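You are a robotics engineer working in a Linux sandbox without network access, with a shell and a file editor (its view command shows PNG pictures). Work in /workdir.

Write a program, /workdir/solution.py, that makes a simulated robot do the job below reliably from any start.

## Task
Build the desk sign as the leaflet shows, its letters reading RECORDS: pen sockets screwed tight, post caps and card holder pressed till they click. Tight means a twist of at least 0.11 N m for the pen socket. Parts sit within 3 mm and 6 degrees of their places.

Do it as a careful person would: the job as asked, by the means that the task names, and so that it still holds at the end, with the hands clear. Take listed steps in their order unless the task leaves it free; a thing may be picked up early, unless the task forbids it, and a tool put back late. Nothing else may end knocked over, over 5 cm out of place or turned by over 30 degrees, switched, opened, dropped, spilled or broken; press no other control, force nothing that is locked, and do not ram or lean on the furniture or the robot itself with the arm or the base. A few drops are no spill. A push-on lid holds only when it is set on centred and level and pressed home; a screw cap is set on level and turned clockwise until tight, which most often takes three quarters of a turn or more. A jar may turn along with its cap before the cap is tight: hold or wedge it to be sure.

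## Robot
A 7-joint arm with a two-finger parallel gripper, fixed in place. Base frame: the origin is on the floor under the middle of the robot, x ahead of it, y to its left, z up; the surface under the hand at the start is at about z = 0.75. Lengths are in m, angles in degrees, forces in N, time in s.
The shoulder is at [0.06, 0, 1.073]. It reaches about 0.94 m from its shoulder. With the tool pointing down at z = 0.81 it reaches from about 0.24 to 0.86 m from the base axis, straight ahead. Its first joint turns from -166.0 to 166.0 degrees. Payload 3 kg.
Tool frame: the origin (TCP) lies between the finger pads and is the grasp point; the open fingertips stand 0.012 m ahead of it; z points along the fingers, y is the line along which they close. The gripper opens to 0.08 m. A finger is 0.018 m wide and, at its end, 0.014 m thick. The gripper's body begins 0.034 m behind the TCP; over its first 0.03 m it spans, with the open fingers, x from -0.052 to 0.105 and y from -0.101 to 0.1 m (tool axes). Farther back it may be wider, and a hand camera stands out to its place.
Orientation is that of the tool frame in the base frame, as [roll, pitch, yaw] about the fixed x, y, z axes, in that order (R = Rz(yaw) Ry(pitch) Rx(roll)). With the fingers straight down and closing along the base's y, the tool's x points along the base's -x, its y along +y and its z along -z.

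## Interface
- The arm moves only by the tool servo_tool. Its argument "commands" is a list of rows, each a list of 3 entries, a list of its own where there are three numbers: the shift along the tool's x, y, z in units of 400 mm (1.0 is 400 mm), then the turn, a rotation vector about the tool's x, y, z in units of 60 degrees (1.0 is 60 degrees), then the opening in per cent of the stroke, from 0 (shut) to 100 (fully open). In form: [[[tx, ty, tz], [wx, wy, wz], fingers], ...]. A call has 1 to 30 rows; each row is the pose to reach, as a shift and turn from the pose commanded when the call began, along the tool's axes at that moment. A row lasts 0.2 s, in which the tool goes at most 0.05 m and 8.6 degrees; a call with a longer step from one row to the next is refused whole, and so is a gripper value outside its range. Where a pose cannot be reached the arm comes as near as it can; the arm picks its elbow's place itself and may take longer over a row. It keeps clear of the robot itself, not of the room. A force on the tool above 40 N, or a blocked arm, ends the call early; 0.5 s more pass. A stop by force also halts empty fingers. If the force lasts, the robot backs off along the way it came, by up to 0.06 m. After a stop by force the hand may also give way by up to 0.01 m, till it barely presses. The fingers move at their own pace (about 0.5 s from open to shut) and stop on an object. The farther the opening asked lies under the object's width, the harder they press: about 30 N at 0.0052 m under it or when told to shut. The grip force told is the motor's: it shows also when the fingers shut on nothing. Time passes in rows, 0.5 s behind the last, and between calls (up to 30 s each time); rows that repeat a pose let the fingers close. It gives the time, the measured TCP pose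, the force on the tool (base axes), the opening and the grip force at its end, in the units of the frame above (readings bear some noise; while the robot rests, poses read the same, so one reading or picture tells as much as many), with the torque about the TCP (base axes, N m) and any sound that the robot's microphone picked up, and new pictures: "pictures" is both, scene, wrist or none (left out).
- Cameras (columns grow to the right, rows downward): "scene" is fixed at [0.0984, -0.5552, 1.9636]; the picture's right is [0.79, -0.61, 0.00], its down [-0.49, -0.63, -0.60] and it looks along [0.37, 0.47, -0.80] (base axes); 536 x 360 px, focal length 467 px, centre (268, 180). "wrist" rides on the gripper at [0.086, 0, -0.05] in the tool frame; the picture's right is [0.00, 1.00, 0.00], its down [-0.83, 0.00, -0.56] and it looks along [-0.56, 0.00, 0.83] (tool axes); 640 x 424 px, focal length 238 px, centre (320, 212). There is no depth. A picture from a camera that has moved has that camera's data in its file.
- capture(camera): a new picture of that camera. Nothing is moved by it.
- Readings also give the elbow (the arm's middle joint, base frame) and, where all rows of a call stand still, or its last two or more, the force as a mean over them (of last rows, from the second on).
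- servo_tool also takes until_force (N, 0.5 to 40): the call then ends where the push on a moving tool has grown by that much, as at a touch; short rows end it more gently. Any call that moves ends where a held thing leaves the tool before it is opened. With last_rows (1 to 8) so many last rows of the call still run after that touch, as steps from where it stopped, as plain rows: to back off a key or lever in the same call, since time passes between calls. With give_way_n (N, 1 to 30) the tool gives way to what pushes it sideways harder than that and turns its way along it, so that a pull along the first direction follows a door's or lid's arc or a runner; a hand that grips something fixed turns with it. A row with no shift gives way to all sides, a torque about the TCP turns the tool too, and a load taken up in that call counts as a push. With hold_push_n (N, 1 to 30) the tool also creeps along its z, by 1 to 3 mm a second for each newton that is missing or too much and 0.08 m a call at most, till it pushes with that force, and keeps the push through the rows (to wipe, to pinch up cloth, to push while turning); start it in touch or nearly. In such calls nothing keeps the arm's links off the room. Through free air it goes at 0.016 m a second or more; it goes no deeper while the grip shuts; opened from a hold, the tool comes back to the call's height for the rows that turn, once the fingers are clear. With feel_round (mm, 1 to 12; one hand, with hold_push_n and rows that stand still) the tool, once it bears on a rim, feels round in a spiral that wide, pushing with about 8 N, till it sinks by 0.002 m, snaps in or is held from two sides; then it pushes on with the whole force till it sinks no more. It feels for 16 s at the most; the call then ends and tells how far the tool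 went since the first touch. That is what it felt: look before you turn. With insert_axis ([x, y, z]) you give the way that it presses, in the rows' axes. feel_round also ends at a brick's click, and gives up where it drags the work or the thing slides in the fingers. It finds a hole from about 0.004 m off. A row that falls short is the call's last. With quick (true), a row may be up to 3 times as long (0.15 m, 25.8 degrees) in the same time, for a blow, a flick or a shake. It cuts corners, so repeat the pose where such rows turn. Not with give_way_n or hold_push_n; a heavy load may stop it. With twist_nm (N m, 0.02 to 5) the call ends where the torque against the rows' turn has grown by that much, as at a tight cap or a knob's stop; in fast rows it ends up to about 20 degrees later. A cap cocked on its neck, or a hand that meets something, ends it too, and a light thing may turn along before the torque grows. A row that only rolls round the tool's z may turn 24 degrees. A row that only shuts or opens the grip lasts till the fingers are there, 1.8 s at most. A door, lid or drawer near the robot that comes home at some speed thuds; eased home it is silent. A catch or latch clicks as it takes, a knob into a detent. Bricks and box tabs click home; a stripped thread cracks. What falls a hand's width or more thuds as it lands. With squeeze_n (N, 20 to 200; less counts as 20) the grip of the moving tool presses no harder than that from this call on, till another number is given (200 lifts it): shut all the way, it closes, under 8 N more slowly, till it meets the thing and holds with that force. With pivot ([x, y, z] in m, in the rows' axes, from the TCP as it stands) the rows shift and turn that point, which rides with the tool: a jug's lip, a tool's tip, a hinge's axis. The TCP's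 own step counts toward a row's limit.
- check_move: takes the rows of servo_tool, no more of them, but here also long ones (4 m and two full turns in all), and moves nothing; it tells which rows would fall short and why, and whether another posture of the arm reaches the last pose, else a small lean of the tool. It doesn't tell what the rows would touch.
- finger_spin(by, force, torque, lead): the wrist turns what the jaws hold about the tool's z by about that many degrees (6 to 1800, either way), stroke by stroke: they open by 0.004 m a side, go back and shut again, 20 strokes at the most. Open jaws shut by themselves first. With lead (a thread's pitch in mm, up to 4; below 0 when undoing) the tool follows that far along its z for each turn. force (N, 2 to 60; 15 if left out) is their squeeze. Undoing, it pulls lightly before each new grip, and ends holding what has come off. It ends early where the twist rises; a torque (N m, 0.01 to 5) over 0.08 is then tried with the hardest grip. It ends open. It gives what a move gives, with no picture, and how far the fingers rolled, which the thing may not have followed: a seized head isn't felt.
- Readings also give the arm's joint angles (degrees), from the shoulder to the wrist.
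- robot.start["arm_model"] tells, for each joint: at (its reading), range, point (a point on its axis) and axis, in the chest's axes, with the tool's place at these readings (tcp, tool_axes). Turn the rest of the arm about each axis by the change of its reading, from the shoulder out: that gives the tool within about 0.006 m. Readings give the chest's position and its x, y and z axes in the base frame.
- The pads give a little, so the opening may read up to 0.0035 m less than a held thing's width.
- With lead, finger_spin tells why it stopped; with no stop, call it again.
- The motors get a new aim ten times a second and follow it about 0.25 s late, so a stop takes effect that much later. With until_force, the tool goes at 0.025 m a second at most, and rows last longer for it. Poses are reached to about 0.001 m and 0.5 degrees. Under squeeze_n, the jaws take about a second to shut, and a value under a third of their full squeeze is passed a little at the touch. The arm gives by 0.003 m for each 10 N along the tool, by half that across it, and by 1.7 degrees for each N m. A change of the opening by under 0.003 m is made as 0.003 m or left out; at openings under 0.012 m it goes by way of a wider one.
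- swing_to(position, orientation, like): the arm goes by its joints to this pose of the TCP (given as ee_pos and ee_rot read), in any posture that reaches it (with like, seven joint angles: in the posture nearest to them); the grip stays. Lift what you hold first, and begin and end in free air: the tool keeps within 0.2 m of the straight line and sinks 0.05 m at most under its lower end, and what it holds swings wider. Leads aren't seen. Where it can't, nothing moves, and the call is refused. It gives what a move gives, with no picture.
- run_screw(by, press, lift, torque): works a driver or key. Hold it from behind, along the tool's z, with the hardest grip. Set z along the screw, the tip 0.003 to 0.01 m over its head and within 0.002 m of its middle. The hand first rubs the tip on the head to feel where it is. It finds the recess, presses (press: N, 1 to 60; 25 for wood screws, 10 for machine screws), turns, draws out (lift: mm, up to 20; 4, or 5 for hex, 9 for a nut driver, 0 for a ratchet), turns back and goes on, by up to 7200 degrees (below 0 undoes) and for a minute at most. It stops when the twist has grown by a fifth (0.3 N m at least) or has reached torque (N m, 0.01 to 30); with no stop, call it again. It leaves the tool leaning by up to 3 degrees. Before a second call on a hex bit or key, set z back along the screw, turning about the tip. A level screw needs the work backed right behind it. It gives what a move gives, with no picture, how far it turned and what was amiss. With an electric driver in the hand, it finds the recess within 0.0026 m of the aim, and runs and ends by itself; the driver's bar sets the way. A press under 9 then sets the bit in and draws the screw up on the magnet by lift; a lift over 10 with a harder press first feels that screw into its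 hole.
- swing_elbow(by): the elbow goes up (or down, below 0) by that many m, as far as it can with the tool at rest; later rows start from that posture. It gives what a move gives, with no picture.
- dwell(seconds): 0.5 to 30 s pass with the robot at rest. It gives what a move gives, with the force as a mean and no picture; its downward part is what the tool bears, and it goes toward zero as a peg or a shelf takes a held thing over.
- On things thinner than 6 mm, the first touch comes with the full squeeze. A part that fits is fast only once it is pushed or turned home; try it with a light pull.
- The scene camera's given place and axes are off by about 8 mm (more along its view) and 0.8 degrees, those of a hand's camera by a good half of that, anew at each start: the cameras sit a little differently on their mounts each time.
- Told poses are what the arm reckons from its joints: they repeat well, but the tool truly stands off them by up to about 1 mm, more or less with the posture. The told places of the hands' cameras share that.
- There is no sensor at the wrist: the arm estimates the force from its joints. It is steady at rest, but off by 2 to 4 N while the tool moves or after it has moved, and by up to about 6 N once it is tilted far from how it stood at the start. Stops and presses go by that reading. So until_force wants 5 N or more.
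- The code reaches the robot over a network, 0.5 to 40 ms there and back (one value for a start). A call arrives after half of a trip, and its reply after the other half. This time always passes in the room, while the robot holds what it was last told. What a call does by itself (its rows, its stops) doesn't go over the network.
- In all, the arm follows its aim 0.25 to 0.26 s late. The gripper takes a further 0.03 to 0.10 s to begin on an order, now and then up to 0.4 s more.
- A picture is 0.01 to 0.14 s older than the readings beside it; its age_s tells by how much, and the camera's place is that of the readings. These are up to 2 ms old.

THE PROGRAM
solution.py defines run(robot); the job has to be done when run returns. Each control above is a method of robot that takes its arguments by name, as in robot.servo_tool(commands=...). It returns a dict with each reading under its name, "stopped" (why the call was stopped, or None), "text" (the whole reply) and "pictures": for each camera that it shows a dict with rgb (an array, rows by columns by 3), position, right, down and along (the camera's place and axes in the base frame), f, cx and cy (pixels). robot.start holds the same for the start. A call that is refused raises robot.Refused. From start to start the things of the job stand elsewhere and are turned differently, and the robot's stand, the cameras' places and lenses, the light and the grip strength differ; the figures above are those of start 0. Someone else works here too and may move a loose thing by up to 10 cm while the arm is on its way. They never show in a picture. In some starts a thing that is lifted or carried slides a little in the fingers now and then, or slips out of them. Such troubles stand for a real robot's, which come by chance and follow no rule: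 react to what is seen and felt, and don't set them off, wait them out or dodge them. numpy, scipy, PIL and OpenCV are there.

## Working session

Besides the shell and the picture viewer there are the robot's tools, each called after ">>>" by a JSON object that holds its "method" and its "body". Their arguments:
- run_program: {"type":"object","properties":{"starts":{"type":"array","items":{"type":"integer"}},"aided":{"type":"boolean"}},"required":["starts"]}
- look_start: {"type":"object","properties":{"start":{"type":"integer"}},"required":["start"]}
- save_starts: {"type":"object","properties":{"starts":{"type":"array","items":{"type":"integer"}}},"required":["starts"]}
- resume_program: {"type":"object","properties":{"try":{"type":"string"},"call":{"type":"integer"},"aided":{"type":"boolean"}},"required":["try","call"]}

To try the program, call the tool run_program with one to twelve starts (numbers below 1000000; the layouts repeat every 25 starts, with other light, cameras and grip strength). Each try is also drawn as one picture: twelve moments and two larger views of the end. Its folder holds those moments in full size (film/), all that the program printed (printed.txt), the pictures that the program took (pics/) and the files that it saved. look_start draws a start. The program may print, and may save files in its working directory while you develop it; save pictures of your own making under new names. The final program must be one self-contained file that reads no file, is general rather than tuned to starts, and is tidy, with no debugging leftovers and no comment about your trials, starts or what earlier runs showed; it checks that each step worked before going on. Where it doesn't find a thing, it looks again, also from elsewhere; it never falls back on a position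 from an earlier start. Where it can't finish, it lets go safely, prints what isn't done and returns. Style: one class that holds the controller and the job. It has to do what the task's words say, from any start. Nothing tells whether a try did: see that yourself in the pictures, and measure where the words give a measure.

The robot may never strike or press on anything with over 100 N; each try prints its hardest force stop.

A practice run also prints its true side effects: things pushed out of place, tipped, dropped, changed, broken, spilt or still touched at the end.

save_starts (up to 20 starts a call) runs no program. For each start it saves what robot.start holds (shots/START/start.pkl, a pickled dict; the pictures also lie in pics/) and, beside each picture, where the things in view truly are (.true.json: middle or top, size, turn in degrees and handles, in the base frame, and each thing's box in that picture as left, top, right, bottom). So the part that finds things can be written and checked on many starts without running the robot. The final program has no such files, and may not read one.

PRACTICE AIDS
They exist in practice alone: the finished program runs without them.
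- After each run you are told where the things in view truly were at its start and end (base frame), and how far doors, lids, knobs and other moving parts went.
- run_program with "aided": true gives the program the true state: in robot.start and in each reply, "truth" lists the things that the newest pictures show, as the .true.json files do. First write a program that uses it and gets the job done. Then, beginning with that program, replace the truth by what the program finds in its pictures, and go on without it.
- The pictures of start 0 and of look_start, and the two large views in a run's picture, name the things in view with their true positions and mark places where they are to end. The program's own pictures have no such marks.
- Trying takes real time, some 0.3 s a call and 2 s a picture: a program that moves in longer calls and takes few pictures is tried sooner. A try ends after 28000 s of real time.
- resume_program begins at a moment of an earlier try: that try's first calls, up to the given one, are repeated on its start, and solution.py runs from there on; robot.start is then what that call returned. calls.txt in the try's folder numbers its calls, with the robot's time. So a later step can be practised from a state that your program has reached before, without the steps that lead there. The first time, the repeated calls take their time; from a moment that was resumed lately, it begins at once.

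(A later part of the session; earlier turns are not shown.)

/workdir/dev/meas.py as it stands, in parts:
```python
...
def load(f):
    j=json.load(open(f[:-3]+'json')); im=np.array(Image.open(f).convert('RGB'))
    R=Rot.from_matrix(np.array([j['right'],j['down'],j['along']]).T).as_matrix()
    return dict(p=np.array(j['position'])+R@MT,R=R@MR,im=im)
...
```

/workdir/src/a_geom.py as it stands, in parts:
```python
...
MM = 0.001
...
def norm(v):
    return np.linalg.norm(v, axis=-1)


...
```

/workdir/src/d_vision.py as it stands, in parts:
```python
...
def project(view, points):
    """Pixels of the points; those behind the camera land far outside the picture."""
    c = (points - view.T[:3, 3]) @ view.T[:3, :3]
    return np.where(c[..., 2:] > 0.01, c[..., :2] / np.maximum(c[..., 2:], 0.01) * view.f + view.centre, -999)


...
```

```bash
cd /workdir; cat src/d_vision.py src/e_arm.py dev/survey_job.py
```

```text
# ---------------------------------------------------------------- pictures

FREE = np.eye(6)                        # a fit may shift and turn every way
LEVEL = FREE[:, [0, 1, 5]]              # ... or only slide and turn on a level top


def make_view(picture, tool=None, gap=0.0):
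    """A picture with its camera's told pose and its colour slopes."""
    axes = np.array([picture['right'], picture['down'], picture['along']]).T
    told = pose(picture['position'], Rotation.from_matrix(axes).as_matrix())
    image = cv2.GaussianBlur(picture['rgb'].astype(np.float32), (0, 0), 0.7)
    slope = [cv2.Sobel(image, -1, 1 - k, k, scale=1 / 8) for k in (0, 1)]
    fingers = np.zeros((0, 4, 4)) if tool is None else moved_boxes(tool, finger_boxes(gap))
    return Record(image=image, slope=slope, told=told, T=told, f=picture['f'], tool=tool,
                  centre=np.array([picture['cx'], picture['cy']]) - 0.5, fingers=fingers, maps={})


def project(view, points):
    """Pixels of the points; those behind the camera land far outside the picture."""
    c = (points - view.T[:3, 3]) @ view.T[:3, :3]
    return np.where(c[..., 2:] > 0.01, c[..., :2] / np.maximum(c[..., 2:], 0.01) * view.f + view.centre, -999)


def in_frame(view, pixels, border=3):
    h, w = view.image.shape[:2]
    return ((pixels > border) & (pixels < np.array([w, h]) - 1 - border)).all(-1)


def sample(image, pixels):
    """The image at a two-dimensional array of pixels."""
    return cv2.remap(image, pixels.astype(np.float32), None, cv2.INTER_LINEAR)


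def in_sight(view, points, blockers):
    eye = view.T[:3, 3]
    return (in_frame(view, project(view, points)) & ~hidden(eye, points, view.fingers, 0.5 * MM)
            & ~hidden(eye, points, blockers, -0.5 * MM))


def edges_in_view(shape, T, view, blockers, most=None):
    """The shape's edge points that show: places, pixels, picture normals and bright sides."""
    rows = shape.edges
    sight = place(inverse(T), view.T[:3, 3]) - rows[:, :3]
    facing = ((rows[:, 6:9] * sight).sum(1) > 0).astype(int) + ((rows[:, 9:12] * sight).sum(1) > 0)
    rows = rows[(facing >= rows[:, 12]) & (facing <= rows[:, 13])]
    if most and len(rows) > most:
        rows = rows[np.linspace(0, len(rows) - 1, most).astype(int)]
    X = place(T, rows[:, :3])
    keep = in_sight(view, X, blockers)
    if shape.hides_itself:
        keep &= ~hidden(view.T[:3, 3], X, moved_boxes(T, shape.boxes), -0.7 * MM)
    rows, X = rows[keep], X[keep]
    pixels = project(view, X)
    along = unit(project(view, X + MM * rows[:, 3:6] @ T[:3, :3].T) - pixels)
    normal = along[:, ::-1] * [-1, 1]
    bright = project(view, X + MM * rows[:, 14:17] @ T[:3, :3].T) - pixels
    return X, pixels, normal, np.sign((bright * normal).sum(1))


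def seek_edges(view, pixels, normal, bright, reach):
    """For each point, how far along its normal the picture has an edge, and how clear it is."""
    steps = np.arange(-reach - 1, reach + 2)
    line = pixels[:, None] + steps[:, None] * normal[:, None]
    gx, gy = (sample(s, line) for s in view.slope)
    nx, ny = normal[:, 0, None, None], normal[:, 1, None, None]
    across, along = gx * nx + gy * ny, gy * nx - gx * ny
    strength = norm(across) * (across.sum(-1) * bright[:, None] >= 0)
    left, mid, right = strength[:, :-2], strength[:, 1:-1], strength[:, 2:]
    square = np.maximum(mid ** 2 - 3 * norm(along)[:, 1:-1] ** 2, 0)
    clear = square / (square + 4.0 ** 2) * (mid >= left) * (mid > right)
    best = (clear * mid ** 0.25 * np.exp(-0.5 * (steps[1:-1] / reach) ** 2)).argmax(1)
    left, mid, right, clear = (a[np.arange(len(best)), best] for a in (left, mid, right, clear))
    offset = best - reach + np.clip(0.5 * (right - left) / np.maximum(2 * mid - left - right, 1e-6), -1, 1)
    return offset, clear


def edge_equations(shape, T, view, blockers, reach):
    """Misfits (pixels) of the shape's edges, how each grows as its point moves, and weights."""
    X, pixels, normal, bright = edges_in_view(shape, T, view, blockers, 400)
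    if not len(X):
        return X, X, np.zeros(0), np.zeros(0)
    offset, clear = seek_edges(view, pixels, normal, bright, reach)
    c = place(inverse(view.T), X)
    rate = view.f / c[:, 2:] * np.c_[normal, -(normal * c[:, :2]).sum(1) / c[:, 2]]
    return X, rate @ view.T[:3, :3].T, offset, clear / (1 + (offset / (0.35 * reach)) ** 2)


def fit(shape, T, views, blockers, freedom=FREE, leeway=(5, 10), reaches=(4, 3, 3, 2, 2, 2)):
    """Moves the pose T till the shape's edges lie on those of the pictures.

    Leeway (mm, degrees) is how far off T may be. Gives the pose, the share of the edge points
    that found their edge, and their number.
    """
    hold = np.diag(np.repeat([leeway[0] * MM, np.radians(leeway[1])], 3) ** -2.0)
    gone, match, count = np.zeros(6), 0.0, 0
    for reach in reaches:
        centre = place(T, shape.centre)
        found = [edge_equations(shape, T, view, blockers, reach) for view in views]
        X, rate, offset, weight = (np.concatenate(part) for part in zip(*found))
        count = len(X)
        if count < 8:
            return T, 0.0, count
        match = float(np.mean(np.minimum(1.5 * weight, 1)))
        J = np.c_[rate, np.cross(X - centre, rate)]
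        H = freedom.T @ (J.T * weight @ J + hold) @ freedom
        twist = freedom @ np.linalg.solve(H, freedom.T @ (J.T @ (weight * offset) - hold @ gone))
        T, gone = nudged(T, twist, centre), gone + twist
    return T, match, count


def fit_mount(shape, T, views, mount, reaches):
    """Fits a level shape's pose and the camera's true place on the hand together."""
    freedom = np.eye(12)[:, [0, 1, 2, 5, 6, 7, 8, 9, 10, 11]]
    for reach in reaches:
        H, g = np.diag(np.tile(np.repeat([10 * MM, np.radians(1.0)], 3) ** -2.0, 2)), np.zeros(12)
        for view in views:
            view.T = view.told @ mount
            X, rate, offset, weight = edge_equations(shape, T, view, np.zeros((0, 4, 4)), reach)
            own = rate @ view.T[:3, :3]
            J = np.c_[rate, np.cross(X - T[:3, 3], rate), -own, -np.cross(place(inverse(view.T), X), own)]
            H, g = H + J.T * weight @ J, g + J.T @ (weight * offset)
        twist = freedom @ np.linalg.solve(freedom.T @ H @ freedom, freedom.T @ g)
        T, mount = nudged(T, twist[:6], T[:3, 3]), mount @ nudged(np.eye(4), twist[6:], np.zeros(3))
    for view in views:
        view.T = view.told @ mount
    return T, mount


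def edge_field(view, blur):
    """At each pixel, how clear an edge is and its doubled angle, as a vector."""
    if ('edges', blur) not in view.maps:
        gx, gy = view.slope
        xx, yy, xy = (cv2.GaussianBlur((a * b).sum(-1), (0, 0), 0.8) for a, b in ((gx, gx), (gy, gy), (gx, gy)))
        field = np.dstack([xx - yy, 2 * xy]) / (xx + yy + 6.0 ** 2)[..., None]
        view.maps['edges', blur] = cv2.GaussianBlur(field, (0, 0), blur)
    return view.maps['edges', blur]


def pixel_shifts(view, points, shifts):
    """The pixels of the points for each of some small shifts."""
    pixels = project(view, points)
    rate = np.array([project(view, points + MM * axis) - pixels for axis in np.eye(3)]) / MM
    return pixels + np.tensordot(shifts, rate, 1)


def edge_votes(shape, T, views, blockers, shifts, blur=0.6, most=90):
    """How well the shape's edges run along those of the pictures, for each shift of T."""
    total, count = np.zeros(len(shifts)), 20
    for view in views:
        X, _, normal, _ = edges_in_view(shape, T, view, blockers, most)
        if len(X):
            doubled = np.c_[normal[:, 0] ** 2 - normal[:, 1] ** 2, 2 * normal[:, 0] * normal[:, 1]]
            field = sample(edge_field(view, blur), pixel_shifts(view, X, shifts))
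            total, count = total + field.reshape(len(shifts), -1) @ doubled.ravel(), count + len(X)
    return total / count


def grid(half, step):
    """Level shifts up to half (mm) either way."""
    line = np.arange(-int(half / step), int(half / step) + 1) * step * MM
    return np.array([(x, y, 0.0) for x in line for y in line])


# ---------------------------------------------------------------- the arm

CAMERA = pose((0.086, 0, -0.05)) @ turn('y', -34.2) @ turn('z', 90)     # on the hand, as told
FINGERTIP = 12 * MM
HAND_BODY = np.vstack([
    box((-25, 25), (-102, 102), (-70, -34)), box((-33, 33), (-102, 102), (-105, -70)),
    box((-45, 45), (-92, 92), (-155, -100)), box((-53, -20), (-32, 32), (-85, -43)),
    box((25, 85), (-9, 9), (-92, -58)), box((-17, 17), (-12, 12), (-28, 1), CAMERA)])


def finger_boxes(gap):
    inner = gap / 2 / MM
    return np.vstack([box((-wide, wide), (side * inner, side * (inner + thick)), z) for side in (-1, 1)
                      for wide, thick, z in ((9.5, 14.7, (-9, 12.3)), (11, 21, (-21, -9)), (11, 27, (-40, -21)))])


def arm_model(start):
    """The joints' axes and the tool's pose at the start readings, in the base frame."""
    model = start['arm_model']
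    chest = pose(start['chest position'], Rotation.from_matrix(np.array(start['chest axes']).T).as_matrix())
    tool = pose(model['tcp'], Rotation.from_matrix(np.array(model['tool_axes']).T).as_matrix())
    axes = unit(np.array(model['axis'])) @ chest[:3, :3].T
    return Record(axes=axes, points=place(chest, model['point']), tool=chest @ tool,
                  skews=np.cross(axes[:, None], -np.eye(3)),
                  angles=np.array(model['at']), limits=np.array(model['range']).T)


def forward(arm, q):
    """For a stack of joint angles: the tool's poses, the joints' axes and points on them."""
    R, p = np.tile(np.eye(3), (len(q), 1, 1)), np.zeros((len(q), 3))
    axes, points = [], []
    for angle, axis, K, point in zip(np.radians(q - arm.angles).T, arm.axes, arm.skews, arm.points):
        axes.append(R @ axis)
        points.append(R @ point + p)
        R = R @ (np.eye(3) + np.sin(angle)[:, None, None] * K + (1 - np.cos(angle))[:, None, None] * (K @ K))
        p = points[-1] - R @ point
    T = np.tile(np.eye(4), (len(q), 1, 1))
    T[:, :3, :3], T[:, :3, 3] = R, p
    return T @ arm.tool, np.stack(axes, 1), np.stack(points, 1)


def follow(arm, q, paths):
    """The joint angles along paths (step, path, 4, 4) with the least joint motion, and the miss."""
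    q, trail, miss = np.array(q, float), [], 0.0
    for goals in paths:
        for _ in range(3):
            T, axes, points = forward(arm, q)
            error = np.c_[goals[:, :3, 3] - T[:, :3, 3],
                          0.5 * np.cross(T[:, :3, :3], goals[:, :3, :3], axis=1).sum(2)]
            J = np.concatenate([np.cross(axes, T[:, None, :3, 3] - points), axes], 2)
            step = (J @ np.linalg.solve(J.swapaxes(1, 2) @ J + 1e-4 * np.eye(6), error[..., None]))[..., 0]
            q = q + np.clip(np.degrees(step), -25, 25)
        trail.append(q)
        miss = np.maximum(miss, norm(error))
    return np.array(trail), miss


def joint_room(arm, q):
    """How many degrees the joints are from their ends, the elbow also from being stretched."""
    room = np.minimum(q - arm.limits[0], arm.limits[1] - q).min(-1)
    return np.minimum(room, q[..., 3] - 30)


def arm_clearance(arm, q, boxes):
    """The least gap of the forearm and wrist, taken as balls, to the boxes."""
    T, axes, points = forward(arm, q)
    elbow, wrist, side = points[:, 3], points[:, 4], axes[:, 5]
    balls = [(elbow, 0.10), ((elbow + wrist) / 2, 0.08), (0.25 * elbow + 0.75 * wrist, 0.10), (wrist, 0.075),
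             (wrist + 0.075 * side, 0.06), (wrist - 0.075 * side, 0.06)]
    balls += [(T[:, :3, 3] - back * T[:, :3, 2], 0.056) for back in (0.17, 0.21, 0.25)]
    centres, radii = zip(*balls)
    return (point_gaps(np.stack(centres, 1), boxes).min(2) - radii).min(1)


def yaw_and_lean(T):
    """A hand pose as the yaw of the upright hand and the turn that then leans it."""
    axis = np.cross(-UP, T[:3, 2])
    lean = unit(axis) * np.arctan2(norm(axis), -T[2, 2])
    yaw = heading(-Rotation.from_rotvec(-lean).apply(T[:3, 0]))
    return yaw, turn('z', -yaw)[:3, :3] @ lean


def blend(A, B, shares, long_way=False):
    """Poses between two poses of the hand: straight in place, even in yaw and in lean."""
    (yaw_a, lean_a), (yaw_b, lean_b) = yaw_and_lean(A), yaw_and_lean(B)
    swing = wrap(yaw_b - yaw_a)
    swing -= long_way * np.copysign(360, swing)
    shares = np.asarray(shares, float)[:, None]
    R = (Rotation.from_rotvec((yaw_a + shares * swing) * UP, degrees=True)
         * Rotation.from_rotvec(lean_a + shares * (lean_b - lean_a)) * Rotation.from_rotvec([0, np.pi, 0]))
    out = np.tile(np.eye(4), (len(shares), 1, 1))
    out[:, :3, :3], out[:, :3, 3] = R.as_matrix(), A[:3, 3] + shares * (B[:3, 3] - A[:3, 3])
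    return out


def waypoints(A, B, long_way=False, stride=0.035, swing=7.0):
    """The poses from A (left out) to B, at most stride and swing apart."""
    rough = blend(A, B, np.linspace(0, 1, 9), long_way)
    angle = 8 * max(norm(turn_between(a, b)) for a, b in zip(rough, rough[1:]))
    count = max(1, int(np.ceil(max(norm(B[:3, 3] - A[:3, 3]) / stride, angle / swing))))
    return blend(A, B, np.arange(1, count + 1) / count, long_way)


def postures(arm, tools):
    """Joint angles for each tool pose with the elbow up, and how much room the joints have."""
    paths, seeds = [], []
    for T in tools:
        bearing = heading(T[:3, 3] - arm.points[0])
        yaw = bearing + np.clip(wrap(yaw_and_lean(T)[0] - bearing - 45), -160, 160) + 45
        seeds.append([bearing, 25, 0, 120, 0, 35, bearing - yaw])
        paths.append(blend(hand(T[:3, 3], yaw), T, [0, 0, 0.2, 0.4, 0.6, 0.8, 1, 1]))
    paths = np.array(paths).swapaxes(0, 1)
    q = follow(arm, seeds, paths[:-1])[0][-1]
    trail, miss = follow(arm, q, paths[-1:])
    return trail[-1], np.where(miss < 0.002, joint_room(arm, trail[-1]), -99)

import pickle, time
def sites(picture):
    view = make_view(picture)
    line = np.arange(-1.1, 1.105, 0.01)
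    X = np.stack(np.meshgrid(0.3 + line, line, [DESK + 0.015], indexing='ij'), -1)[:, :, 0]
    im = sample(view.image, project(view, X))
    warm = im[..., 0] - im[..., 2]
    warm = np.clip((warm / np.percentile(warm[im.any(-1)], 97) - 0.2) / 0.3, 0, 1).astype(np.float32)
    g = np.arange(-50, 51) * 10.; best = []
    for yaw in range(-180, 180, 3):
        c, s = np.cos(np.radians(yaw)), np.sin(np.radians(yaw))
        u = g[:, None] * c + g[None] * s; v = -g[:, None] * s + g[None] * c
        K = np.zeros(u.shape, np.float32)
        for (u0, u1, v0, v1, w) in ((-440, -210, -95, 130, 1), (205, 445, -95, 130, 1), (-155, 155, -80, 75, -1), (-450, 450, -200, -120, -1), (-520, -460, -100, 130, -.3)):
            m = (u > u0) & (u < u1) & (v > v0) & (v < v1); K[m] = w / m.sum()
        S = cv2.filter2D(warm, -1, K, borderType=cv2.BORDER_CONSTANT)
        S[(X[..., 1] * c - X[..., 0] * s) < 0.2] = -9
        i = np.unravel_index(S.argmax(), S.shape); best.append((S[i], yaw, X[i]))
    _, yaw, p = max(best, key=lambda b: b[0])
    return pose([p[0], p[1], DESK]) @ turn('z', yaw)

class Job:
    def __init__(s, robot):
        s.robot = robot; s.arm = arm_model(robot.start); s.take(robot.start); s.shots = []; s.mount = np.eye(4)
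    def take(s, r):
        s.reply = r; s.tool = pose(r['ee_pos'], Rotation.from_euler('xyz', r['ee_rot'], degrees=True).as_matrix()); s.q = np.array(r['joint angles'])
    def go(s, G):
        best = max(((joint_room(s.arm, follow(s.arm, [s.q], w[:, None])[0]).min(), k, w) for k, w in enumerate((waypoints(s.tool, G), waypoints(s.tool, G, True)))), key=lambda b: (min(b[0], 3), -b[1]))
        if best[0] < 2: print('NO WAY', best[0]); return False
        path = best[2]
        for k in range(0, len(path), 24):
            rel = inverse(s.tool) @ path[k:k + 24]
            s.take(s.robot.servo_tool(commands=[[list(T[:3, 3] / 0.4), list(Rotation.from_matrix(T[:3, :3]).as_rotvec(degrees=True) / 60), 100] for T in rel]))
        if s.reply['stopped'] or norm(s.tool[:3, 3] - G[:3, 3]) > 0.004: print('OFF', s.reply['text'])
        return True
    def look(s, G, tag):
        if not s.go(G): return
        r = s.robot.capture(camera='wrist')
        s.shots.append(dict(pic=r['pictures']['wrist'], tool=s.tool, q=s.q, truth=r.get('truth'), tag=tag))
        v = make_view(r['pictures']['wrist'], s.tool, 0.08); v.T = v.told @ s.mount
        return v
    def run(s):
        P = sites(s.robot.start['pictures']['scene'])
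        def cam(x, y, z, yaw, tilt=0):
            G = P @ hand([0, 0, 0], 90 + yaw, tilt)
            return shifted(G, place(P, np.array([x, y, z]) * MM) - (G @ CAMERA)[:3, 3])
        s.go(pose([*s.tool[:2, 3], max(s.tool[2, 3], 1.0)], s.tool[:3, :3]))
        v = s.look(cam(0, -90, 270, 0), 'first')
        sh = grid(70, 2); t0 = time.time()
        c = [(edge_votes(PLINTH, P @ turn('z', a), [v], NO_BOXES, sh, 1.0, 200), a) for a in range(-10, 11, 1)]
        sc, a = max(c, key=lambda b: b[0].max()); P = shifted(P @ turn('z', a), sh[sc.argmax()])
        P, m, n = fit(PLINTH, P, [v], NO_BOXES, LEVEL); print('first', sc.max(), m, P[:3, 3], time.time() - t0)
        for x, y, z, yaw, tilt in ((0, -70, 200, 0, -15), (0, -110, 150, 0, 15), (-40, -50, 170, -60, 0), (60, -30, 170, 70, 0), (20, 30, 190, 160, 0), (0, -30, 170, 90, -25), (0, -50, 170, 0, 0)):
            s.look(cam(x, y, z, yaw, tilt), 'cal')
        for x, y, z, yaw, tilt in ((0, -200, 300, 0, 0), (-200, -200, 280, 0, -10), (-380, -180, 280, 0, -10), (-250, -20, 280, 0, -10), (-400, 0, 280, 0, -10), (-320, 150, 280, 20, -20), (-320, 0, 330, 0, 0),
                                   (200, -160, 280, 0, -10), (380, -160, 280, 0, -10), (400, 0, 300, 0, -10), (250, 0, 300, 0, -10), (300, 140, 300, -10, -20)):
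            s.look(cam(x, y, z, yaw, tilt), 'survey')
        pickle.dump(s.shots, open('shots.pkl', 'wb'))

def run(robot):
    Job(robot).run()
```

```bash
cd /workdir; cat dev/dims.py dev/d2.py dev/mont.py dev/meas.py; ls runs/006_start3/pics | head -50; cat runs/006_start3/printed.txt | head -20; python3 - <<'E'
import pickle
for s in range(12):
    S=pickle.load(open(f'runs/006_start{s}/shots.pkl','rb'))
    print(s,len(S),''.join(x['tag'][0] for x in S))
S=pickle.load(open(f'runs/006_start3/shots.pkl','rb'))
import json
print(S[10]['truth'][:3] if isinstance(S[10]['truth'],list) else S[10]['truth'])
E
```

```text
import sys,pickle,json,glob,time
for f in ('a_geom','b_shapes','d_vision'): exec(open(f'src/{f}.py').read())
from PIL import Image
from scipy.optimize import least_squares
def finger_boxes(gap):
    g=gap*500
    return np.vstack([box((-10,10),(s*g,s*(g+15)),(-11,12.5)) for s in (-1,1)]+[box((-12,12),(s*(g+3),s*(g+28)),(-40,-9)) for s in (-1,1)])
CAM=pose([0.086,0,-0.05],Rotation.from_matrix(np.array([[0,1,0],[-.8269,0,-.5624],[-.5624,0,.8269]]).T).as_matrix())
MOUNT=pose(np.array([7.38,-3.755,1.86])/1000,Rotation.from_rotvec([0.18,-0.106,0.103],degrees=True).as_matrix())
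def L(n,run='004_start0'):
    f=f'runs/{run}/pics/{n:03d}_wrist.png'; j=json.load(open(f[:-3]+'json')); j['rgb']=np.array(Image.open(f).convert('RGB'))
    v=make_view(j); v=make_view(j,v.told@inverse(CAM),0.08); v.T=v.told@MOUNT; return v
NONE=np.zeros((0,4,4))
def S(edges,boxes=NONE,c=(0,0,0)): return Record(edges=np.vstack(edges),boxes=boxes,hides_itself=len(boxes)>1,centre=np.array(c)*MM)
def fitdims(make,d0,T,views,freedom=FREE,reaches=(4,3,3,2,2,2,2,2),blockers=NONE):
    d=np.array(d0,float)
    for reach in reaches:
        sh=make(d); cen=place(T,sh.centre)
        from scipy.spatial import cKDTree
        D=[]
        for k in range(len(d)):
            e=d.copy(); e[k]+=1e-4; s2=make(e)
            if len(s2.edges)!=len(sh.edges): e[k]-=2e-4; s2=make(e); D.append(-(s2.edges[:,:3]-sh.edges[:,:3])/1e-4)
            else: D.append((s2.edges[:,:3]-sh.edges[:,:3])/1e-4)
        D=np.array(D)@T[:3,:3].T
        tree=cKDTree(place(T,sh.edges[:,:3]))
        X,rate,off,w=(np.concatenate(p) for p in zip(*[edge_equations(sh,T,v,blockers,reach) for v in views]))
        idx=tree.query(X)[1]
        J=np.c_[np.c_[rate,np.cross(X-cen,rate)]@freedom,np.einsum('kni,ni->nk',D[:,idx],rate)]
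        x=np.linalg.solve(J.T*w@J+np.diag([1e3]*freedom.shape[1]+[1]*len(d)),J.T@(w*off))
        T=nudged(T,freedom@x[:freedom.shape[1]],cen); d+=x[freedom.shape[1]:]
    print('dims',np.round(d,2),'pos',np.round(T[:3,3]*1000,2),np.round(Rotation.from_matrix(T[:3,:3]).as_euler('xyz',degrees=True),2),'match',round(np.minimum(1.5*w,1).mean(),2),'rms',np.round(np.sqrt((w*off**2).sum()/w.sum()),2))
    return d,T
def draw(sh,T,v,size=300,blockers=NONE):
    X,px,n,b=edges_in_view(sh,T,v,blockers)
    if not len(X): return np.zeros((size,size,3),np.uint8)
    c=(px.max(0)+px.min(0))/2; h=np.ptp(px,axis=0).max()*.65+4; s=size/2/h
    M=np.array([[s,0,size/2-s*c[0]],[0,s,size/2-s*c[1]]])
    im=cv2.warpAffine(v.image,M,(size,size),flags=cv2.INTER_CUBIC).clip(0,255).astype(np.uint8)
    for p in px: cv2.circle(im,tuple(np.round(M@[*p,1]).astype(int).tolist()),1,(255,0,255),-1)
    return im
if __name__=='__main__':
    V=[L(n) for n in (6,10,15,19,24,29,33,38,43,48,52,57,61,66,71)]
    def plinth(d):
        rim=d[0]
        return S([recess(rectangle(d[1],d[2],d[3]*k,d[4]),d[5],rim) for k in range(-3,4)]+[recess(circle(d[6],d[7],d[8]),d[9],rim),recess(rectangle(d[10],d[11],d[12],d[13]),d[14],rim),recess(rectangle(d[15],d[16],d[17],d[18]),d[19],rim)]+[recess(rectangle(d[20],d[20],s*d[21],d[22]),d[23],rim) for s in (-1,1)])
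    T=at(635,60,750,-90)
    d=[23,27.5,17.5,40,-60,13,38,-125,-5,17,52,32,-50,-5,16,33,26,20,-5,16,19,89,60,6]
    d,T=fitdims(plinth,d,T,V,FREE[:,:0],(6,5,4,3,2,2))
    T,m=fit_mount(plinth(d),T,V,MOUNT,(2,2,2)); print(np.round(m[:3,3]*1000,2),np.round(Rotation.from_matrix(m[:3,:3]).as_rotvec(degrees=True),3),T[:3,3])
    d,T=fitdims(plinth,d,T,V,FREE[:,:0],(2,2,2))
    for v in V:
        T2,mt,n=fit(plinth(d),T,[v],NONE); print(np.round((T2-T)[:3,3]*1000,2),np.round(turn_between(T,T2),2),round(mt,2),n)
    Image.fromarray(draw(plinth(d),T,V[7],1300)[350:950]).save('v/a.png')
import sys; sys.path.insert(0,'dev')
from dims import *
V=[L(n) for n in (6,10,15,19,24,29,33,38,43,48,52,57,61,66,71)]
def rec2(fo,fl,ro,rim):
    return np.vstack([edge_rows([*a,fl],[*b,fl],-out,UP,HOLLOW,-out,2.5) for a,b,out,_ in sides(fo)]+[edge_rows([*a,rim],[*b,rim],-out,UP,OUTLINE,-out,2.5) for a,b,out,_ in sides(ro)])
names='top rimz | slot w d fw fd pitch y floor | pot d fd x y fl | hold w d fw fd x y fl | ink w d fw fd x y fl | post w fw x y fl | studs x1 x2 y d top'
def plinth(d):
    top,rim=d[:2]; a=d[2:9]; b=d[9:14]; c=d[14:21]; e=d[21:28]; f=d[28:33]; g=d[33:38]
    outer=np.vstack([edge_rows([*p,top],[*q,top],out,UP,OUTLINE,step=4) for p,q,out,_ in sides(rectangle(320,160))])
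    return S([rec2(rectangle(a[2],a[3],a[4]*k,a[5]),a[6],rectangle(a[0],a[1],a[4]*k,a[5]),rim) for k in range(-3,4)]+[rec2(circle(b[1],b[2],b[3]),b[4],circle(b[0],b[2],b[3]),top)]+[rec2(rectangle(*c[2:6]),c[6],rectangle(*c[:2],*c[4:6]),rim) for c in (c,e)]+[rec2(rectangle(f[1],f[1],s*f[2],f[3]),f[4],rectangle(f[0],f[0],s*f[2],f[3]),rim) for s in (-1,1)]+[outer]+[prism(circle(g[3],x,g[2])[::1],top,g[4],0.6)[::2] for x in g[:2]])
T=at(635,60,749,-90)
d=[24,23, 27.5,17.5,26,16,40,-61.5,14, 38,37,-125,-7,17, 52,32,52,32,-51,-7,17, 33,26,32,25,21,-7,17, 19.5,19,89,58,8, 75,128,-7,5.5,33]
m=MOUNT
for it in range(3):
    d,T=fitdims(plinth,d,T,V,FREE[:,:0],(5,4,3,2,2) if it==0 else (2,2))
    T,m=fit_mount(plinth(d),T,V,m,(2,2,2)); print(np.round(m[:3,3]*1000,2),np.round(Rotation.from_matrix(m[:3,:3]).as_rotvec(degrees=True),3),T[:3,3])
print(names)
Image.fromarray(np.vstack([draw(plinth(d),T,V[k],1400)[400:1000] for k in (7,6)])).save('v/a.png')
import sys
from PIL import Image, ImageDraw
def mont(files, out, cols=2, scale=1.0, crop=None):
    ims=[Image.open(f).convert('RGB') for f in files]
    if crop: ims=[i.crop(crop) for i in ims]
    ims=[i.resize((int(i.width*scale),int(i.height*scale)),Image.LANCZOS) for i in ims]
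    w=max(i.width for i in ims);h=max(i.height for i in ims)
    W=Image.new('RGB',(w*cols,h*((len(ims)+cols-1)//cols)))
    for k,i in enumerate(ims):
        ImageDraw.Draw(i).text((3,3),files[k].split('/')[-1],fill=(255,255,0))
        W.paste(i,((k%cols)*w,(k//cols)*h))
    W.save(out)
if __name__=='__main__':
    a=sys.argv[1:]
    crop=None
    if a[0].startswith('crop='): crop=tuple(map(int,a.pop(0)[5:].split(',')))
    mont(a[2:],'v/m.png',int(a[0]),float(a[1]),crop)
import numpy as np, cv2, json, glob
from scipy.spatial.transform import Rotation as Rot
from PIL import Image, ImageDraw
MT=np.array([7.38,-3.755,1.86])/1000; MR=Rot.from_rotvec([0.18,-0.106,0.103],degrees=True).as_matrix()
def load(f):
    j=json.load(open(f[:-3]+'json')); im=np.array(Image.open(f).convert('RGB'))
    R=Rot.from_matrix(np.array([j['right'],j['down'],j['along']]).T).as_matrix()
    return dict(p=np.array(j['position'])+R@MT,R=R@MR,im=im)
def L(n,run='004_start0'): return load(f'runs/{run}/pics/{n:03d}_wrist.png')
def proj(v,X):
    c=(np.asarray(X)-v['p'])@v['R']; return c[...,:2]/c[...,2:]*237.7+[319.5,211.5]
def ortho(v,o,ex,ey,w,h,s):
    """w,h in mm, s px per mm; o is the centre"""
    a,b=np.meshgrid((np.arange(w*s)+.5)/s-w/2,(np.arange(h*s)+.5)/s-h/2)
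    X=np.array(o)+(a[...,None]*np.array(ex)+b[...,None]*np.array(ey))/1000
    uv=proj(v,X).astype(np.float32)
    return cv2.remap(v['im'],uv[...,0],uv[...,1],cv2.INTER_CUBIC)
def grid(im,w,h,s,step=10,gam=1):
    im=((im/255.)**gam*255).astype(np.uint8)
    I=Image.fromarray(im); d=ImageDraw.Draw(I)
    for a in range(-(w//2)//step*step,w//2+1,step):
        for b in range(-(h//2)//step*step,h//2+1,step):
            x,y=(a+w/2)*s,(b+h/2)*s; d.point([(x,y),(x-1,y),(x,y-1),(x-1,y-1)],fill=(255,0,0))
        d.text(((a+w/2)*s-5,0),str(a),fill=(0,255,0))
    for b in range(-(h//2)//step*step,h//2+1,step): d.text((0,(b+h/2)*s-5),str(b),fill=(0,255,0))
    return np.array(I)
000_scene.json
000_scene.png
000_wrist.json
000_wrist.png
003_wrist.json
003_wrist.png
006_wrist.json
006_wrist.png
008_wrist.json
008_wrist.png
010_wrist.json
010_wrist.png
013_wrist.json
013_wrist.png
015_wrist.json
015_wrist.png
018_wrist.json
018_wrist.png
020_wrist.json
020_wrist.png
023_wrist.json
023_wrist.png
025_wrist.json
025_wrist.png
027_wrist.json
027_wrist.png
030_wrist.json
030_wrist.png
032_wrist.json
032_wrist.png
034_wrist.json
034_wrist.png
037_wrist.json
037_wrist.png
039_wrist.json
039_wrist.png
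041_wrist.json
041_wrist.png
044_wrist.json
044_wrist.png
first 0.65514040353832 0.8003309927333938 [ 0.58577172 -0.0422933   0.75      ] 0.2649538516998291
NO WAY -15.469839483413693
NO WAY -8.527767630428563
0 17 fcccccccsssssssss
1 18 fcccccccssssssssss
2 16 fcccccccssssssss
3 18 fcccccccssssssssss
4 18 fcccccccssssssssss
5 16 fcccccccssssssss
6 18 fcccccccssssssssss
7 18 fcccccccssssssssss
8 17 fcccccccsssssssss
9 18 fcccccccssssssssss
10 16 fcccccccssssssss
11 18 fcccccccssssssssss
[{'name': 'sign plinth', 'centre': [0.585, -0.04, 0.766], 'size': [0.32, 0.16, 0.033], 'yaw': -90.0, 'tilt': 0, 'foot_top_z': [0.75, 0.783]}, {'name': 'letter block', 'centre': [0.515, 0.315, 0.78], 'size': [0.026, 0.016, 0.044], 'yaw': -90.0, 'tilt': 0, 'foot_top_z': [0.758, 0.802]}, {'name': 'letter block', 'centre': [0.58, 0.285, 0.78], 'size': [0.026, 0.016, 0.044], 'yaw': -90.0, 'tilt': 0, 'foot_top_z': [0.758, 0.802]}]
```

```bash
cd /workdir; python3 dev/mont.py 3 0.85 runs/006_start6/pics/0{2[3-9],3[0-9],4[0-9]}_wrist.png; ls runs/006_start6/pics/*wrist.png | wc -l; python3 -c "
from PIL import Image; print(Image.open('v/m.png').size)"
```

```text
19
(1632, 1440)
```

View /workdir/v/m.png

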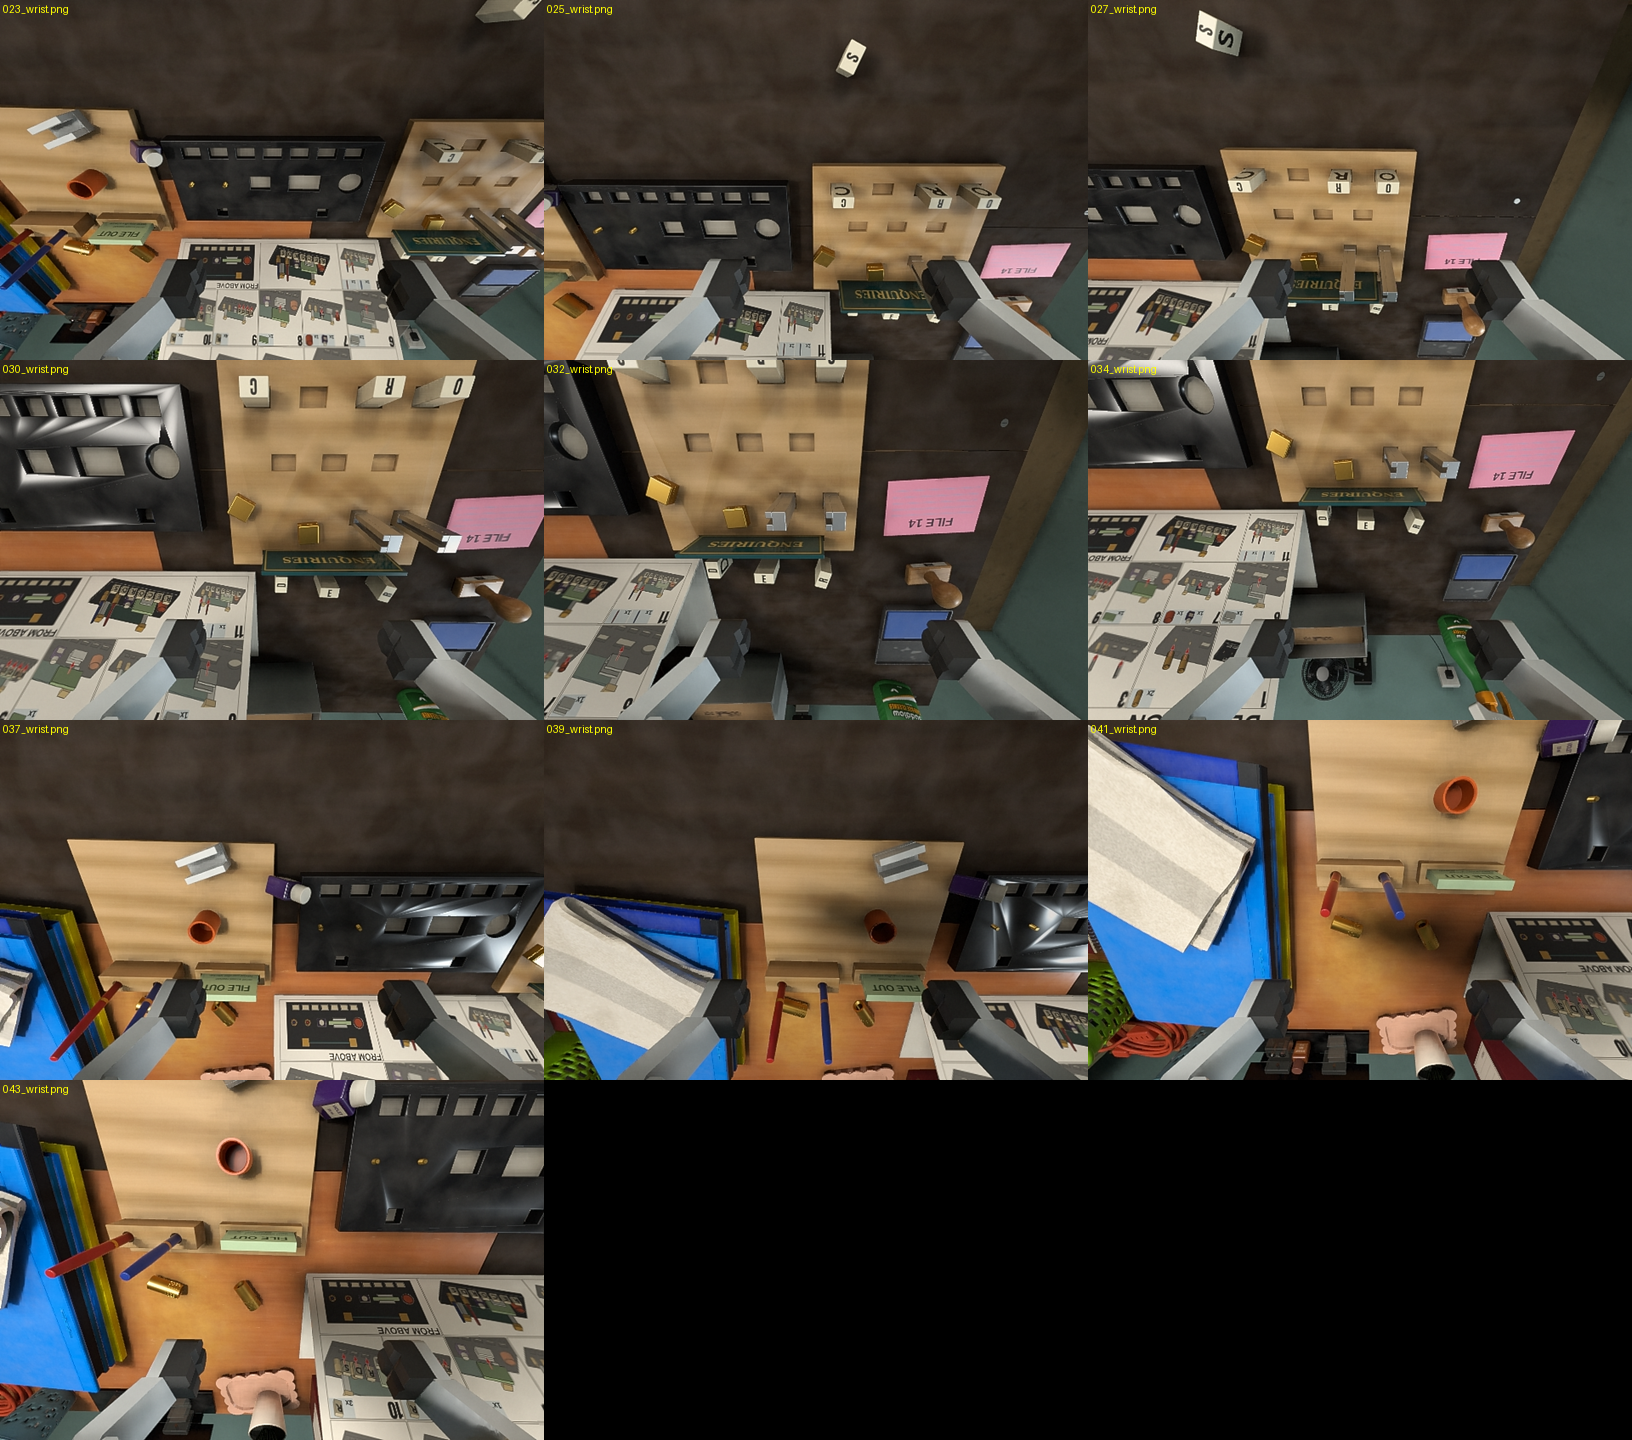

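```bash
cd /workdir; cat > dev/stats.py <<'E'
import pickle,glob,numpy as np,collections,sys
def rel(P,t):
    a=np.radians(P['yaw']); d=np.array(t['centre'])-P['centre']
    return np.array([d[0]*np.cos(a)+d[1]*np.sin(a),-d[0]*np.sin(a)+d[1]*np.cos(a)])*1000
def truths(f):
    S=pickle.load(open(f,'rb')); out={}
    for x in S:
        for t in x['truth'] or []:
            out[(t['name'],tuple(t.get('centre',t.get('top'))))]=t
    return list(out.values())
if __name__=='__main__':
    by=collections.defaultdict(list)
    for f in sorted(glob.glob('runs/00[678]_start*/shots.pkl'),key=lambda f:int(f.split('start')[1].split('/')[0])):
        s=int(f.split('start')[1].split('/')[0])
        T=truths(f); P=[t for t in T if t['name']=='sign plinth'][0]
        for t in T:
            if 'centre' in t: by[t['name']].append((s,rel(P,t),t,P))
    for n,l in by.items():
        xy=np.array([x[1] for x in l]); top=[x[2]['foot_top_z'][1] for x in l]
        print(f"{n:28s} n={len(l):3d} x {xy[:,0].min():5.0f}..{xy[:,0].max():5.0f} y {xy[:,1].min():5.0f}..{xy[:,1].max():5.0f} top {min(top)}..{max(top)} size {l[0][2]['size']} tilts {sorted(set(x[2]['tilt'] for x in l))}")
E
python3 dev/stats.py
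```

```text
sign plinth                  n= 12 x     0..    0 y     0..    0 top 0.783..0.783 size [0.32, 0.16, 0.033] tilts [0]
letter block                 n= 84 x  -431.. -208 y  -267..  195 top 0.766..0.802 size [0.026, 0.016, 0.044] tilts [0, 90]
grooved post                 n= 24 x  -427.. -354 y    54..   82 top 0.846..0.846 size [0.018, 0.018, 0.088] tilts [0]
name plate                   n= 12 x  -332.. -304 y   106..  117 top 0.818..0.818 size [0.172, 0.005, 0.06] tilts [0]
red desk pen                 n= 12 x   414..  428 y    80..  101 top 0.9..0.9 size [0.011, 0.011, 0.132] tilts [2]
blue desk pen                n= 12 x   354..  368 y    79..  102 top 0.9..0.9 size [0.011, 0.011, 0.132] tilts [2]
clip pot                     n= 12 x   199..  420 y  -101..    7 top 0.798..0.798 size [0.036, 0.036, 0.034] tilts [0]
card pack                    n= 12 x   251..  265 y    73..  102 top 0.82..0.82 size [0.088, 0.012, 0.052] tilts [0]
violet inkpot                n= 12 x   177..  411 y   -96..   10 top 0.815..0.818 size [0.031, 0.024, 0.054] tilts [0, 45]
```

```bash
cd /workdir; ls runs/004_start0/pics/*wrist.png | sed 's/.*pics\///; s/_wrist.png//' | tr '\n' ' '; python3 dev/mont.py 3 0.85 runs/004_start0/pics/{076,081,086,091,095,100,105,110,114,119,124,129}_wrist.png 2>&1 | tail -1
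```

```text
000 006 010 015 019 024 029 033 038 043 048 052 057 061 066 071 076 080 085 090 095 100 105 110 115 119 124 129 133 138 142 147 152 156 161 165 170 174 179 183 185 187 190 192 FileNotFoundError: [Errno 2] No such file or directory: 'runs/004_start0/pics/081_wrist.png'
```

```bash
cd /workdir; cat > dev/crop.py <<'E'
import sys; sys.path.insert(0,'dev')
from dims import *
def crop(v,X,half,size=320,gam=1.0):
    c=project(v,np.array(X)); d=norm(np.array(X)-v.T[:3,3]); h=half*MM*v.f/d; s=size/2/h
    M=np.array([[-s,0,size/2+s*c[0]],[0,-s,size/2+s*c[1]]])
    im=cv2.warpAffine(v.raw if hasattr(v,'raw') else v.image,M,(size,size),flags=cv2.INTER_CUBIC).clip(0,255)
    return (255*(im/255)**gam).astype(np.uint8)
def sheet(ims,cols,out='v/a.png'):
    ims=list(ims)
    while len(ims)%cols: ims.append(np.zeros_like(ims[0]))
    Image.fromarray(np.vstack([np.hstack(ims[k:k+cols]) for k in range(0,len(ims),cols)])).save(out)
E
python3 dev/mont.py 4 0.6 runs/004_start0/pics/{076,080,085,090,095,100,105,110,115,119,124,129,133,138,142,147,152,156,161,165}_wrist.png; cat runs/004_start0/printed.txt | tail -5 | cut -c1-300; python3 -c "
import json
for t in json.load(open('shots/0/000_scene.true.json' if 0 else __import__('glob').glob('shots/0/**/*scene*.true.json',recursive=True)[0])): print(t)" 2>&1 | cut -c1-220
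```

```text
TOUCH 0 25 [0.4209, -0.0502, 0.7713] [155.1, 0.0, -90.1] [-1.5, 0.1, 2.6] [0.11, 0.09, 0.15] [49.2, 32.8, -49.4, 142.2, 33.3, 47.4, -120.4]
stopped stopped in row 15: the force on the tool changed by as much as was asked; the commanded pose now lies on the row's line, as far along as the tool got
TOUCH 0 35 [0.4191, -0.0497, 0.7753] [145.2, -0.1, -90.2] [0.1, 0.7, -0.8] [0.04, 0.25, 0.24] [119.3, -38.1, -129.8, 134.8, -36.7, 64.2, -68.1]
stopped stopped in row 16: the force on the tool changed by as much as was asked; the commanded pose now lies on the row's line, as far along as the tool got
TOUCH 0 -25 [0.4196, -0.0498, 0.7715] [-155.2, 0.0, -89.6] [-1.7, -0.2, 3.0] [-0.05, 0.08, 0.12] [86.9, -45.1, -121.6, 154.3, -136.4, 27.1, -3.5]
time_s
things
```

View /workdir/v/m.png

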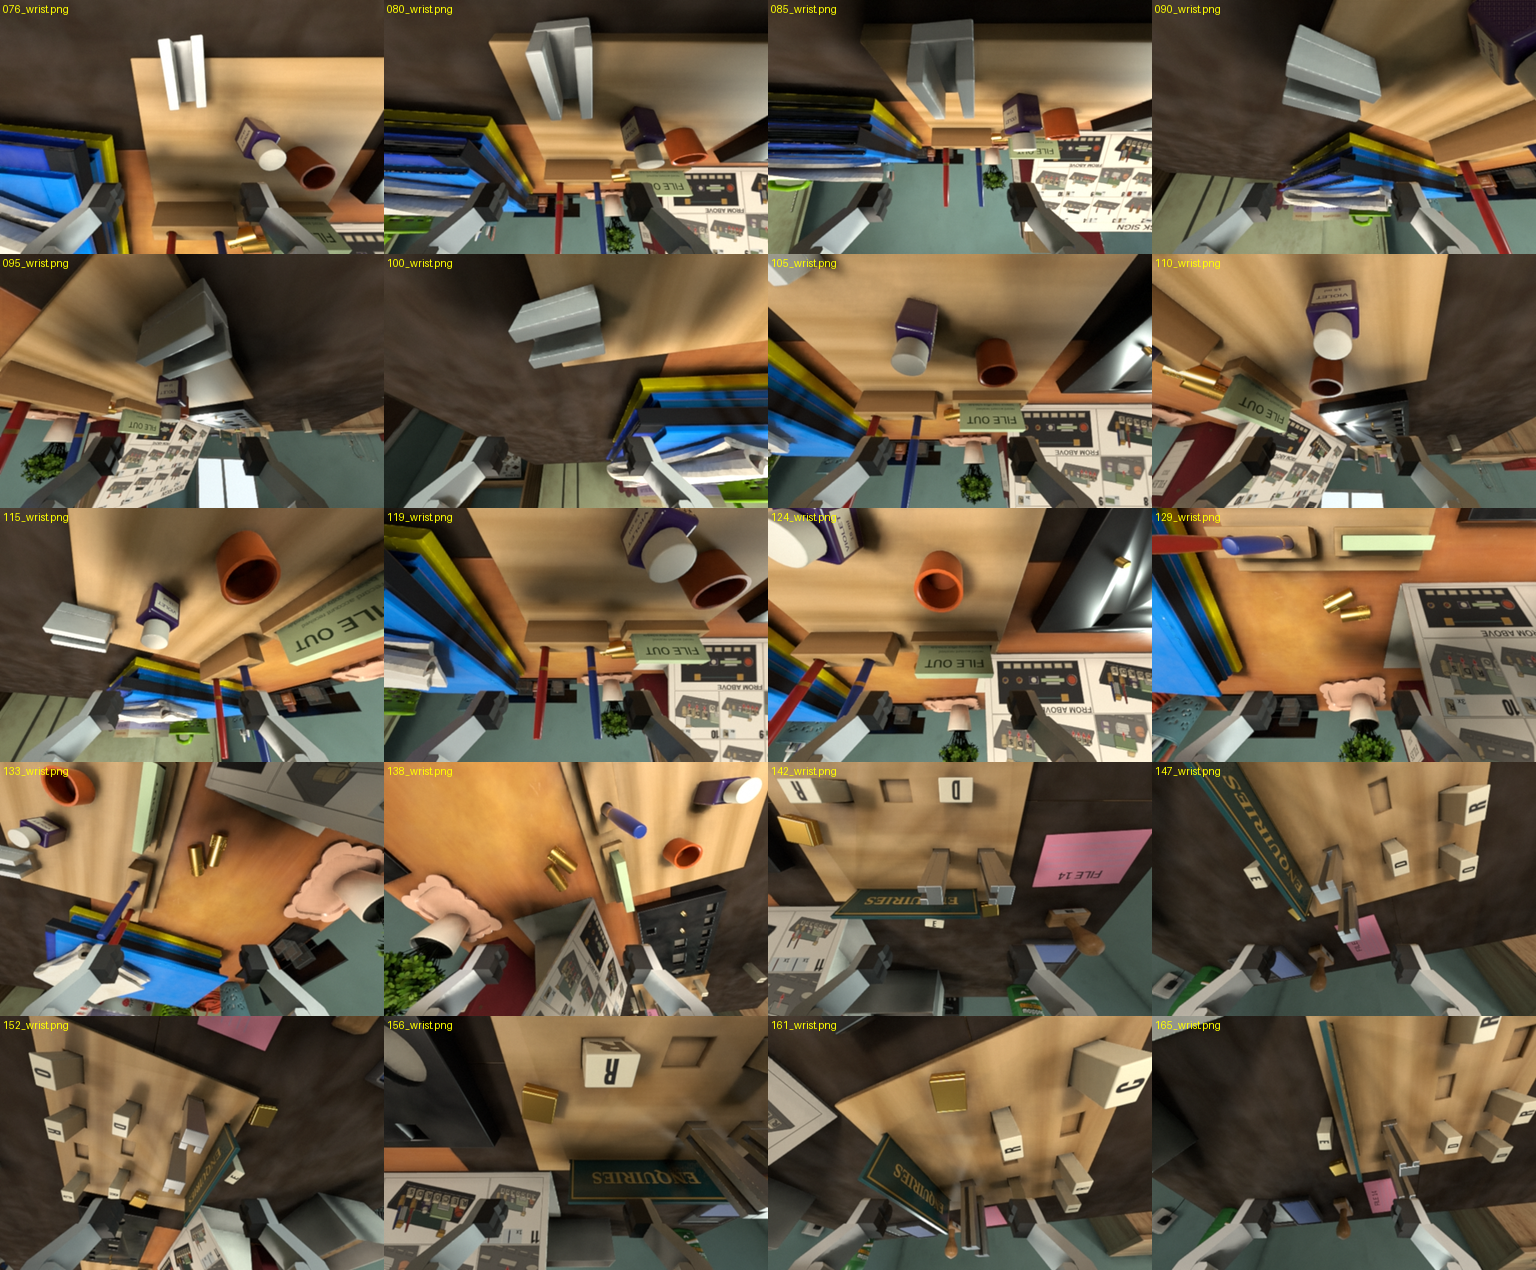

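```bash
cd /workdir; python3 -c "
import json,glob
for t in json.load(open(glob.glob('shots/0/**/*scene*.true.json',recursive=True)[0]))['things']: print(t['name'],t.get('centre'),t.get('size'),t.get('yaw'),t.get('tilt'))" 2>&1 | cut -c1-220
cat > dev/tri.py <<'E'
import sys; sys.path.insert(0,'dev')
from crop import *
def ground(v,u,w,z):
    d=v.T[:3,:3]@np.r_[(np.array([u,w])-v.centre)/v.f,1]; return v.T[:3,3]+d*(z-v.T[2,3])/d[2]
if __name__=='__main__':
    for n,u,w,z in ((76,183/.6,75/.6,.798),(129,(1338-1152)/.6,(603-508)/.6,.761),(129,(1356-1152)/.6,(613-508)/.6,.761),(156,(540-384)/.6,(1105-1016)/.6,.778),(152,264/.6,(1116-1016)/.6,.764)):
        print(n,ground(L(n),u,w,z))
E
python3 dev/tri.py
```

```text
sign plinth [0.635, 0.06, 0.766] [0.32, 0.16, 0.033] -90.0 0
letter block [0.565, 0.415, 0.78] [0.026, 0.016, 0.044] -90.0 0
letter block [0.786, 0.411, 0.772] [0.026, 0.016, 0.044] 80.0 0
letter block [0.565, 0.295, 0.78] [0.026, 0.016, 0.044] -90.0 0
letter block [0.565, 0.475, 0.78] [0.026, 0.016, 0.044] -90.0 0
letter block [0.63, 0.325, 0.78] [0.026, 0.016, 0.044] -90.0 0
letter block [0.63, 0.445, 0.78] [0.026, 0.016, 0.044] -90.0 0
letter block [0.416, 0.268, 0.772] [0.026, 0.016, 0.044] -98.0 0
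grooved post [0.698, 0.48, 0.802] [0.018, 0.018, 0.088] -90.0 0
grooved post [0.698, 0.425, 0.802] [0.018, 0.018, 0.088] -90.0 0
name plate [0.75, 0.385, 0.788] [0.172, 0.005, 0.06] -90.0 0
red desk pen [0.734, -0.363, 0.834] [0.011, 0.011, 0.132] -90.0 2
blue desk pen [0.735, -0.303, 0.834] [0.011, 0.011, 0.132] -90.0 2
clip pot [0.642, -0.209, 0.781] [0.036, 0.036, 0.034] -18.0 0
card pack [0.735, -0.2, 0.794] [0.088, 0.012, 0.052] -90.0 0
violet inkpot [0.604, -0.275, 0.791] [0.031, 0.024, 0.054] -15.0 0
76 [ 0.54128042 -0.34555638  0.798     ]
129 [ 0.8186456  -0.25401221  0.761     ]
129 [ 0.83692225 -0.22347711  0.761     ]
156 [0.66112084 0.27751266 0.778     ]
152 [0.78809917 0.49615568 0.764     ]
```

```bash
cd /workdir; cat >> dev/crop.py <<'E'
def LR(n,run='004_start0'):
    v=L(n,run); v.raw=np.array(Image.open(f'runs/{run}/pics/{n:03d}_wrist.png').convert('RGB')).astype(np.float32); return v
E
cat > dev/c1.py <<'E'
import sys; sys.path.insert(0,'dev')
from crop import *
ims=[crop(LR(n),[0.541,-0.3455,0.781],42,300,.8) for n in (76,80,85,90,95)]
ims+=[crop(LR(n),[0.604,-0.275,0.791],38,300,.7) for n in (76,105,110,115,119)]
ims+=[crop(LR(n),[0.642,-0.209,0.781],30,300,.7) for n in (105,115,124)]+[crop(LR(n),[0.661,0.2775,0.771],24,300,.8) for n in (156,161)]
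ims+=[crop(LR(n),[0.828,-0.239,0.761],42,300,.8) for n in (129,133,138)]+[crop(LR(n),[0.698,0.425,0.84],25,300,.8) for n in (142,165)]
sheet(ims,5)
E
python3 dev/c1.py
```

```text
(no output)
```

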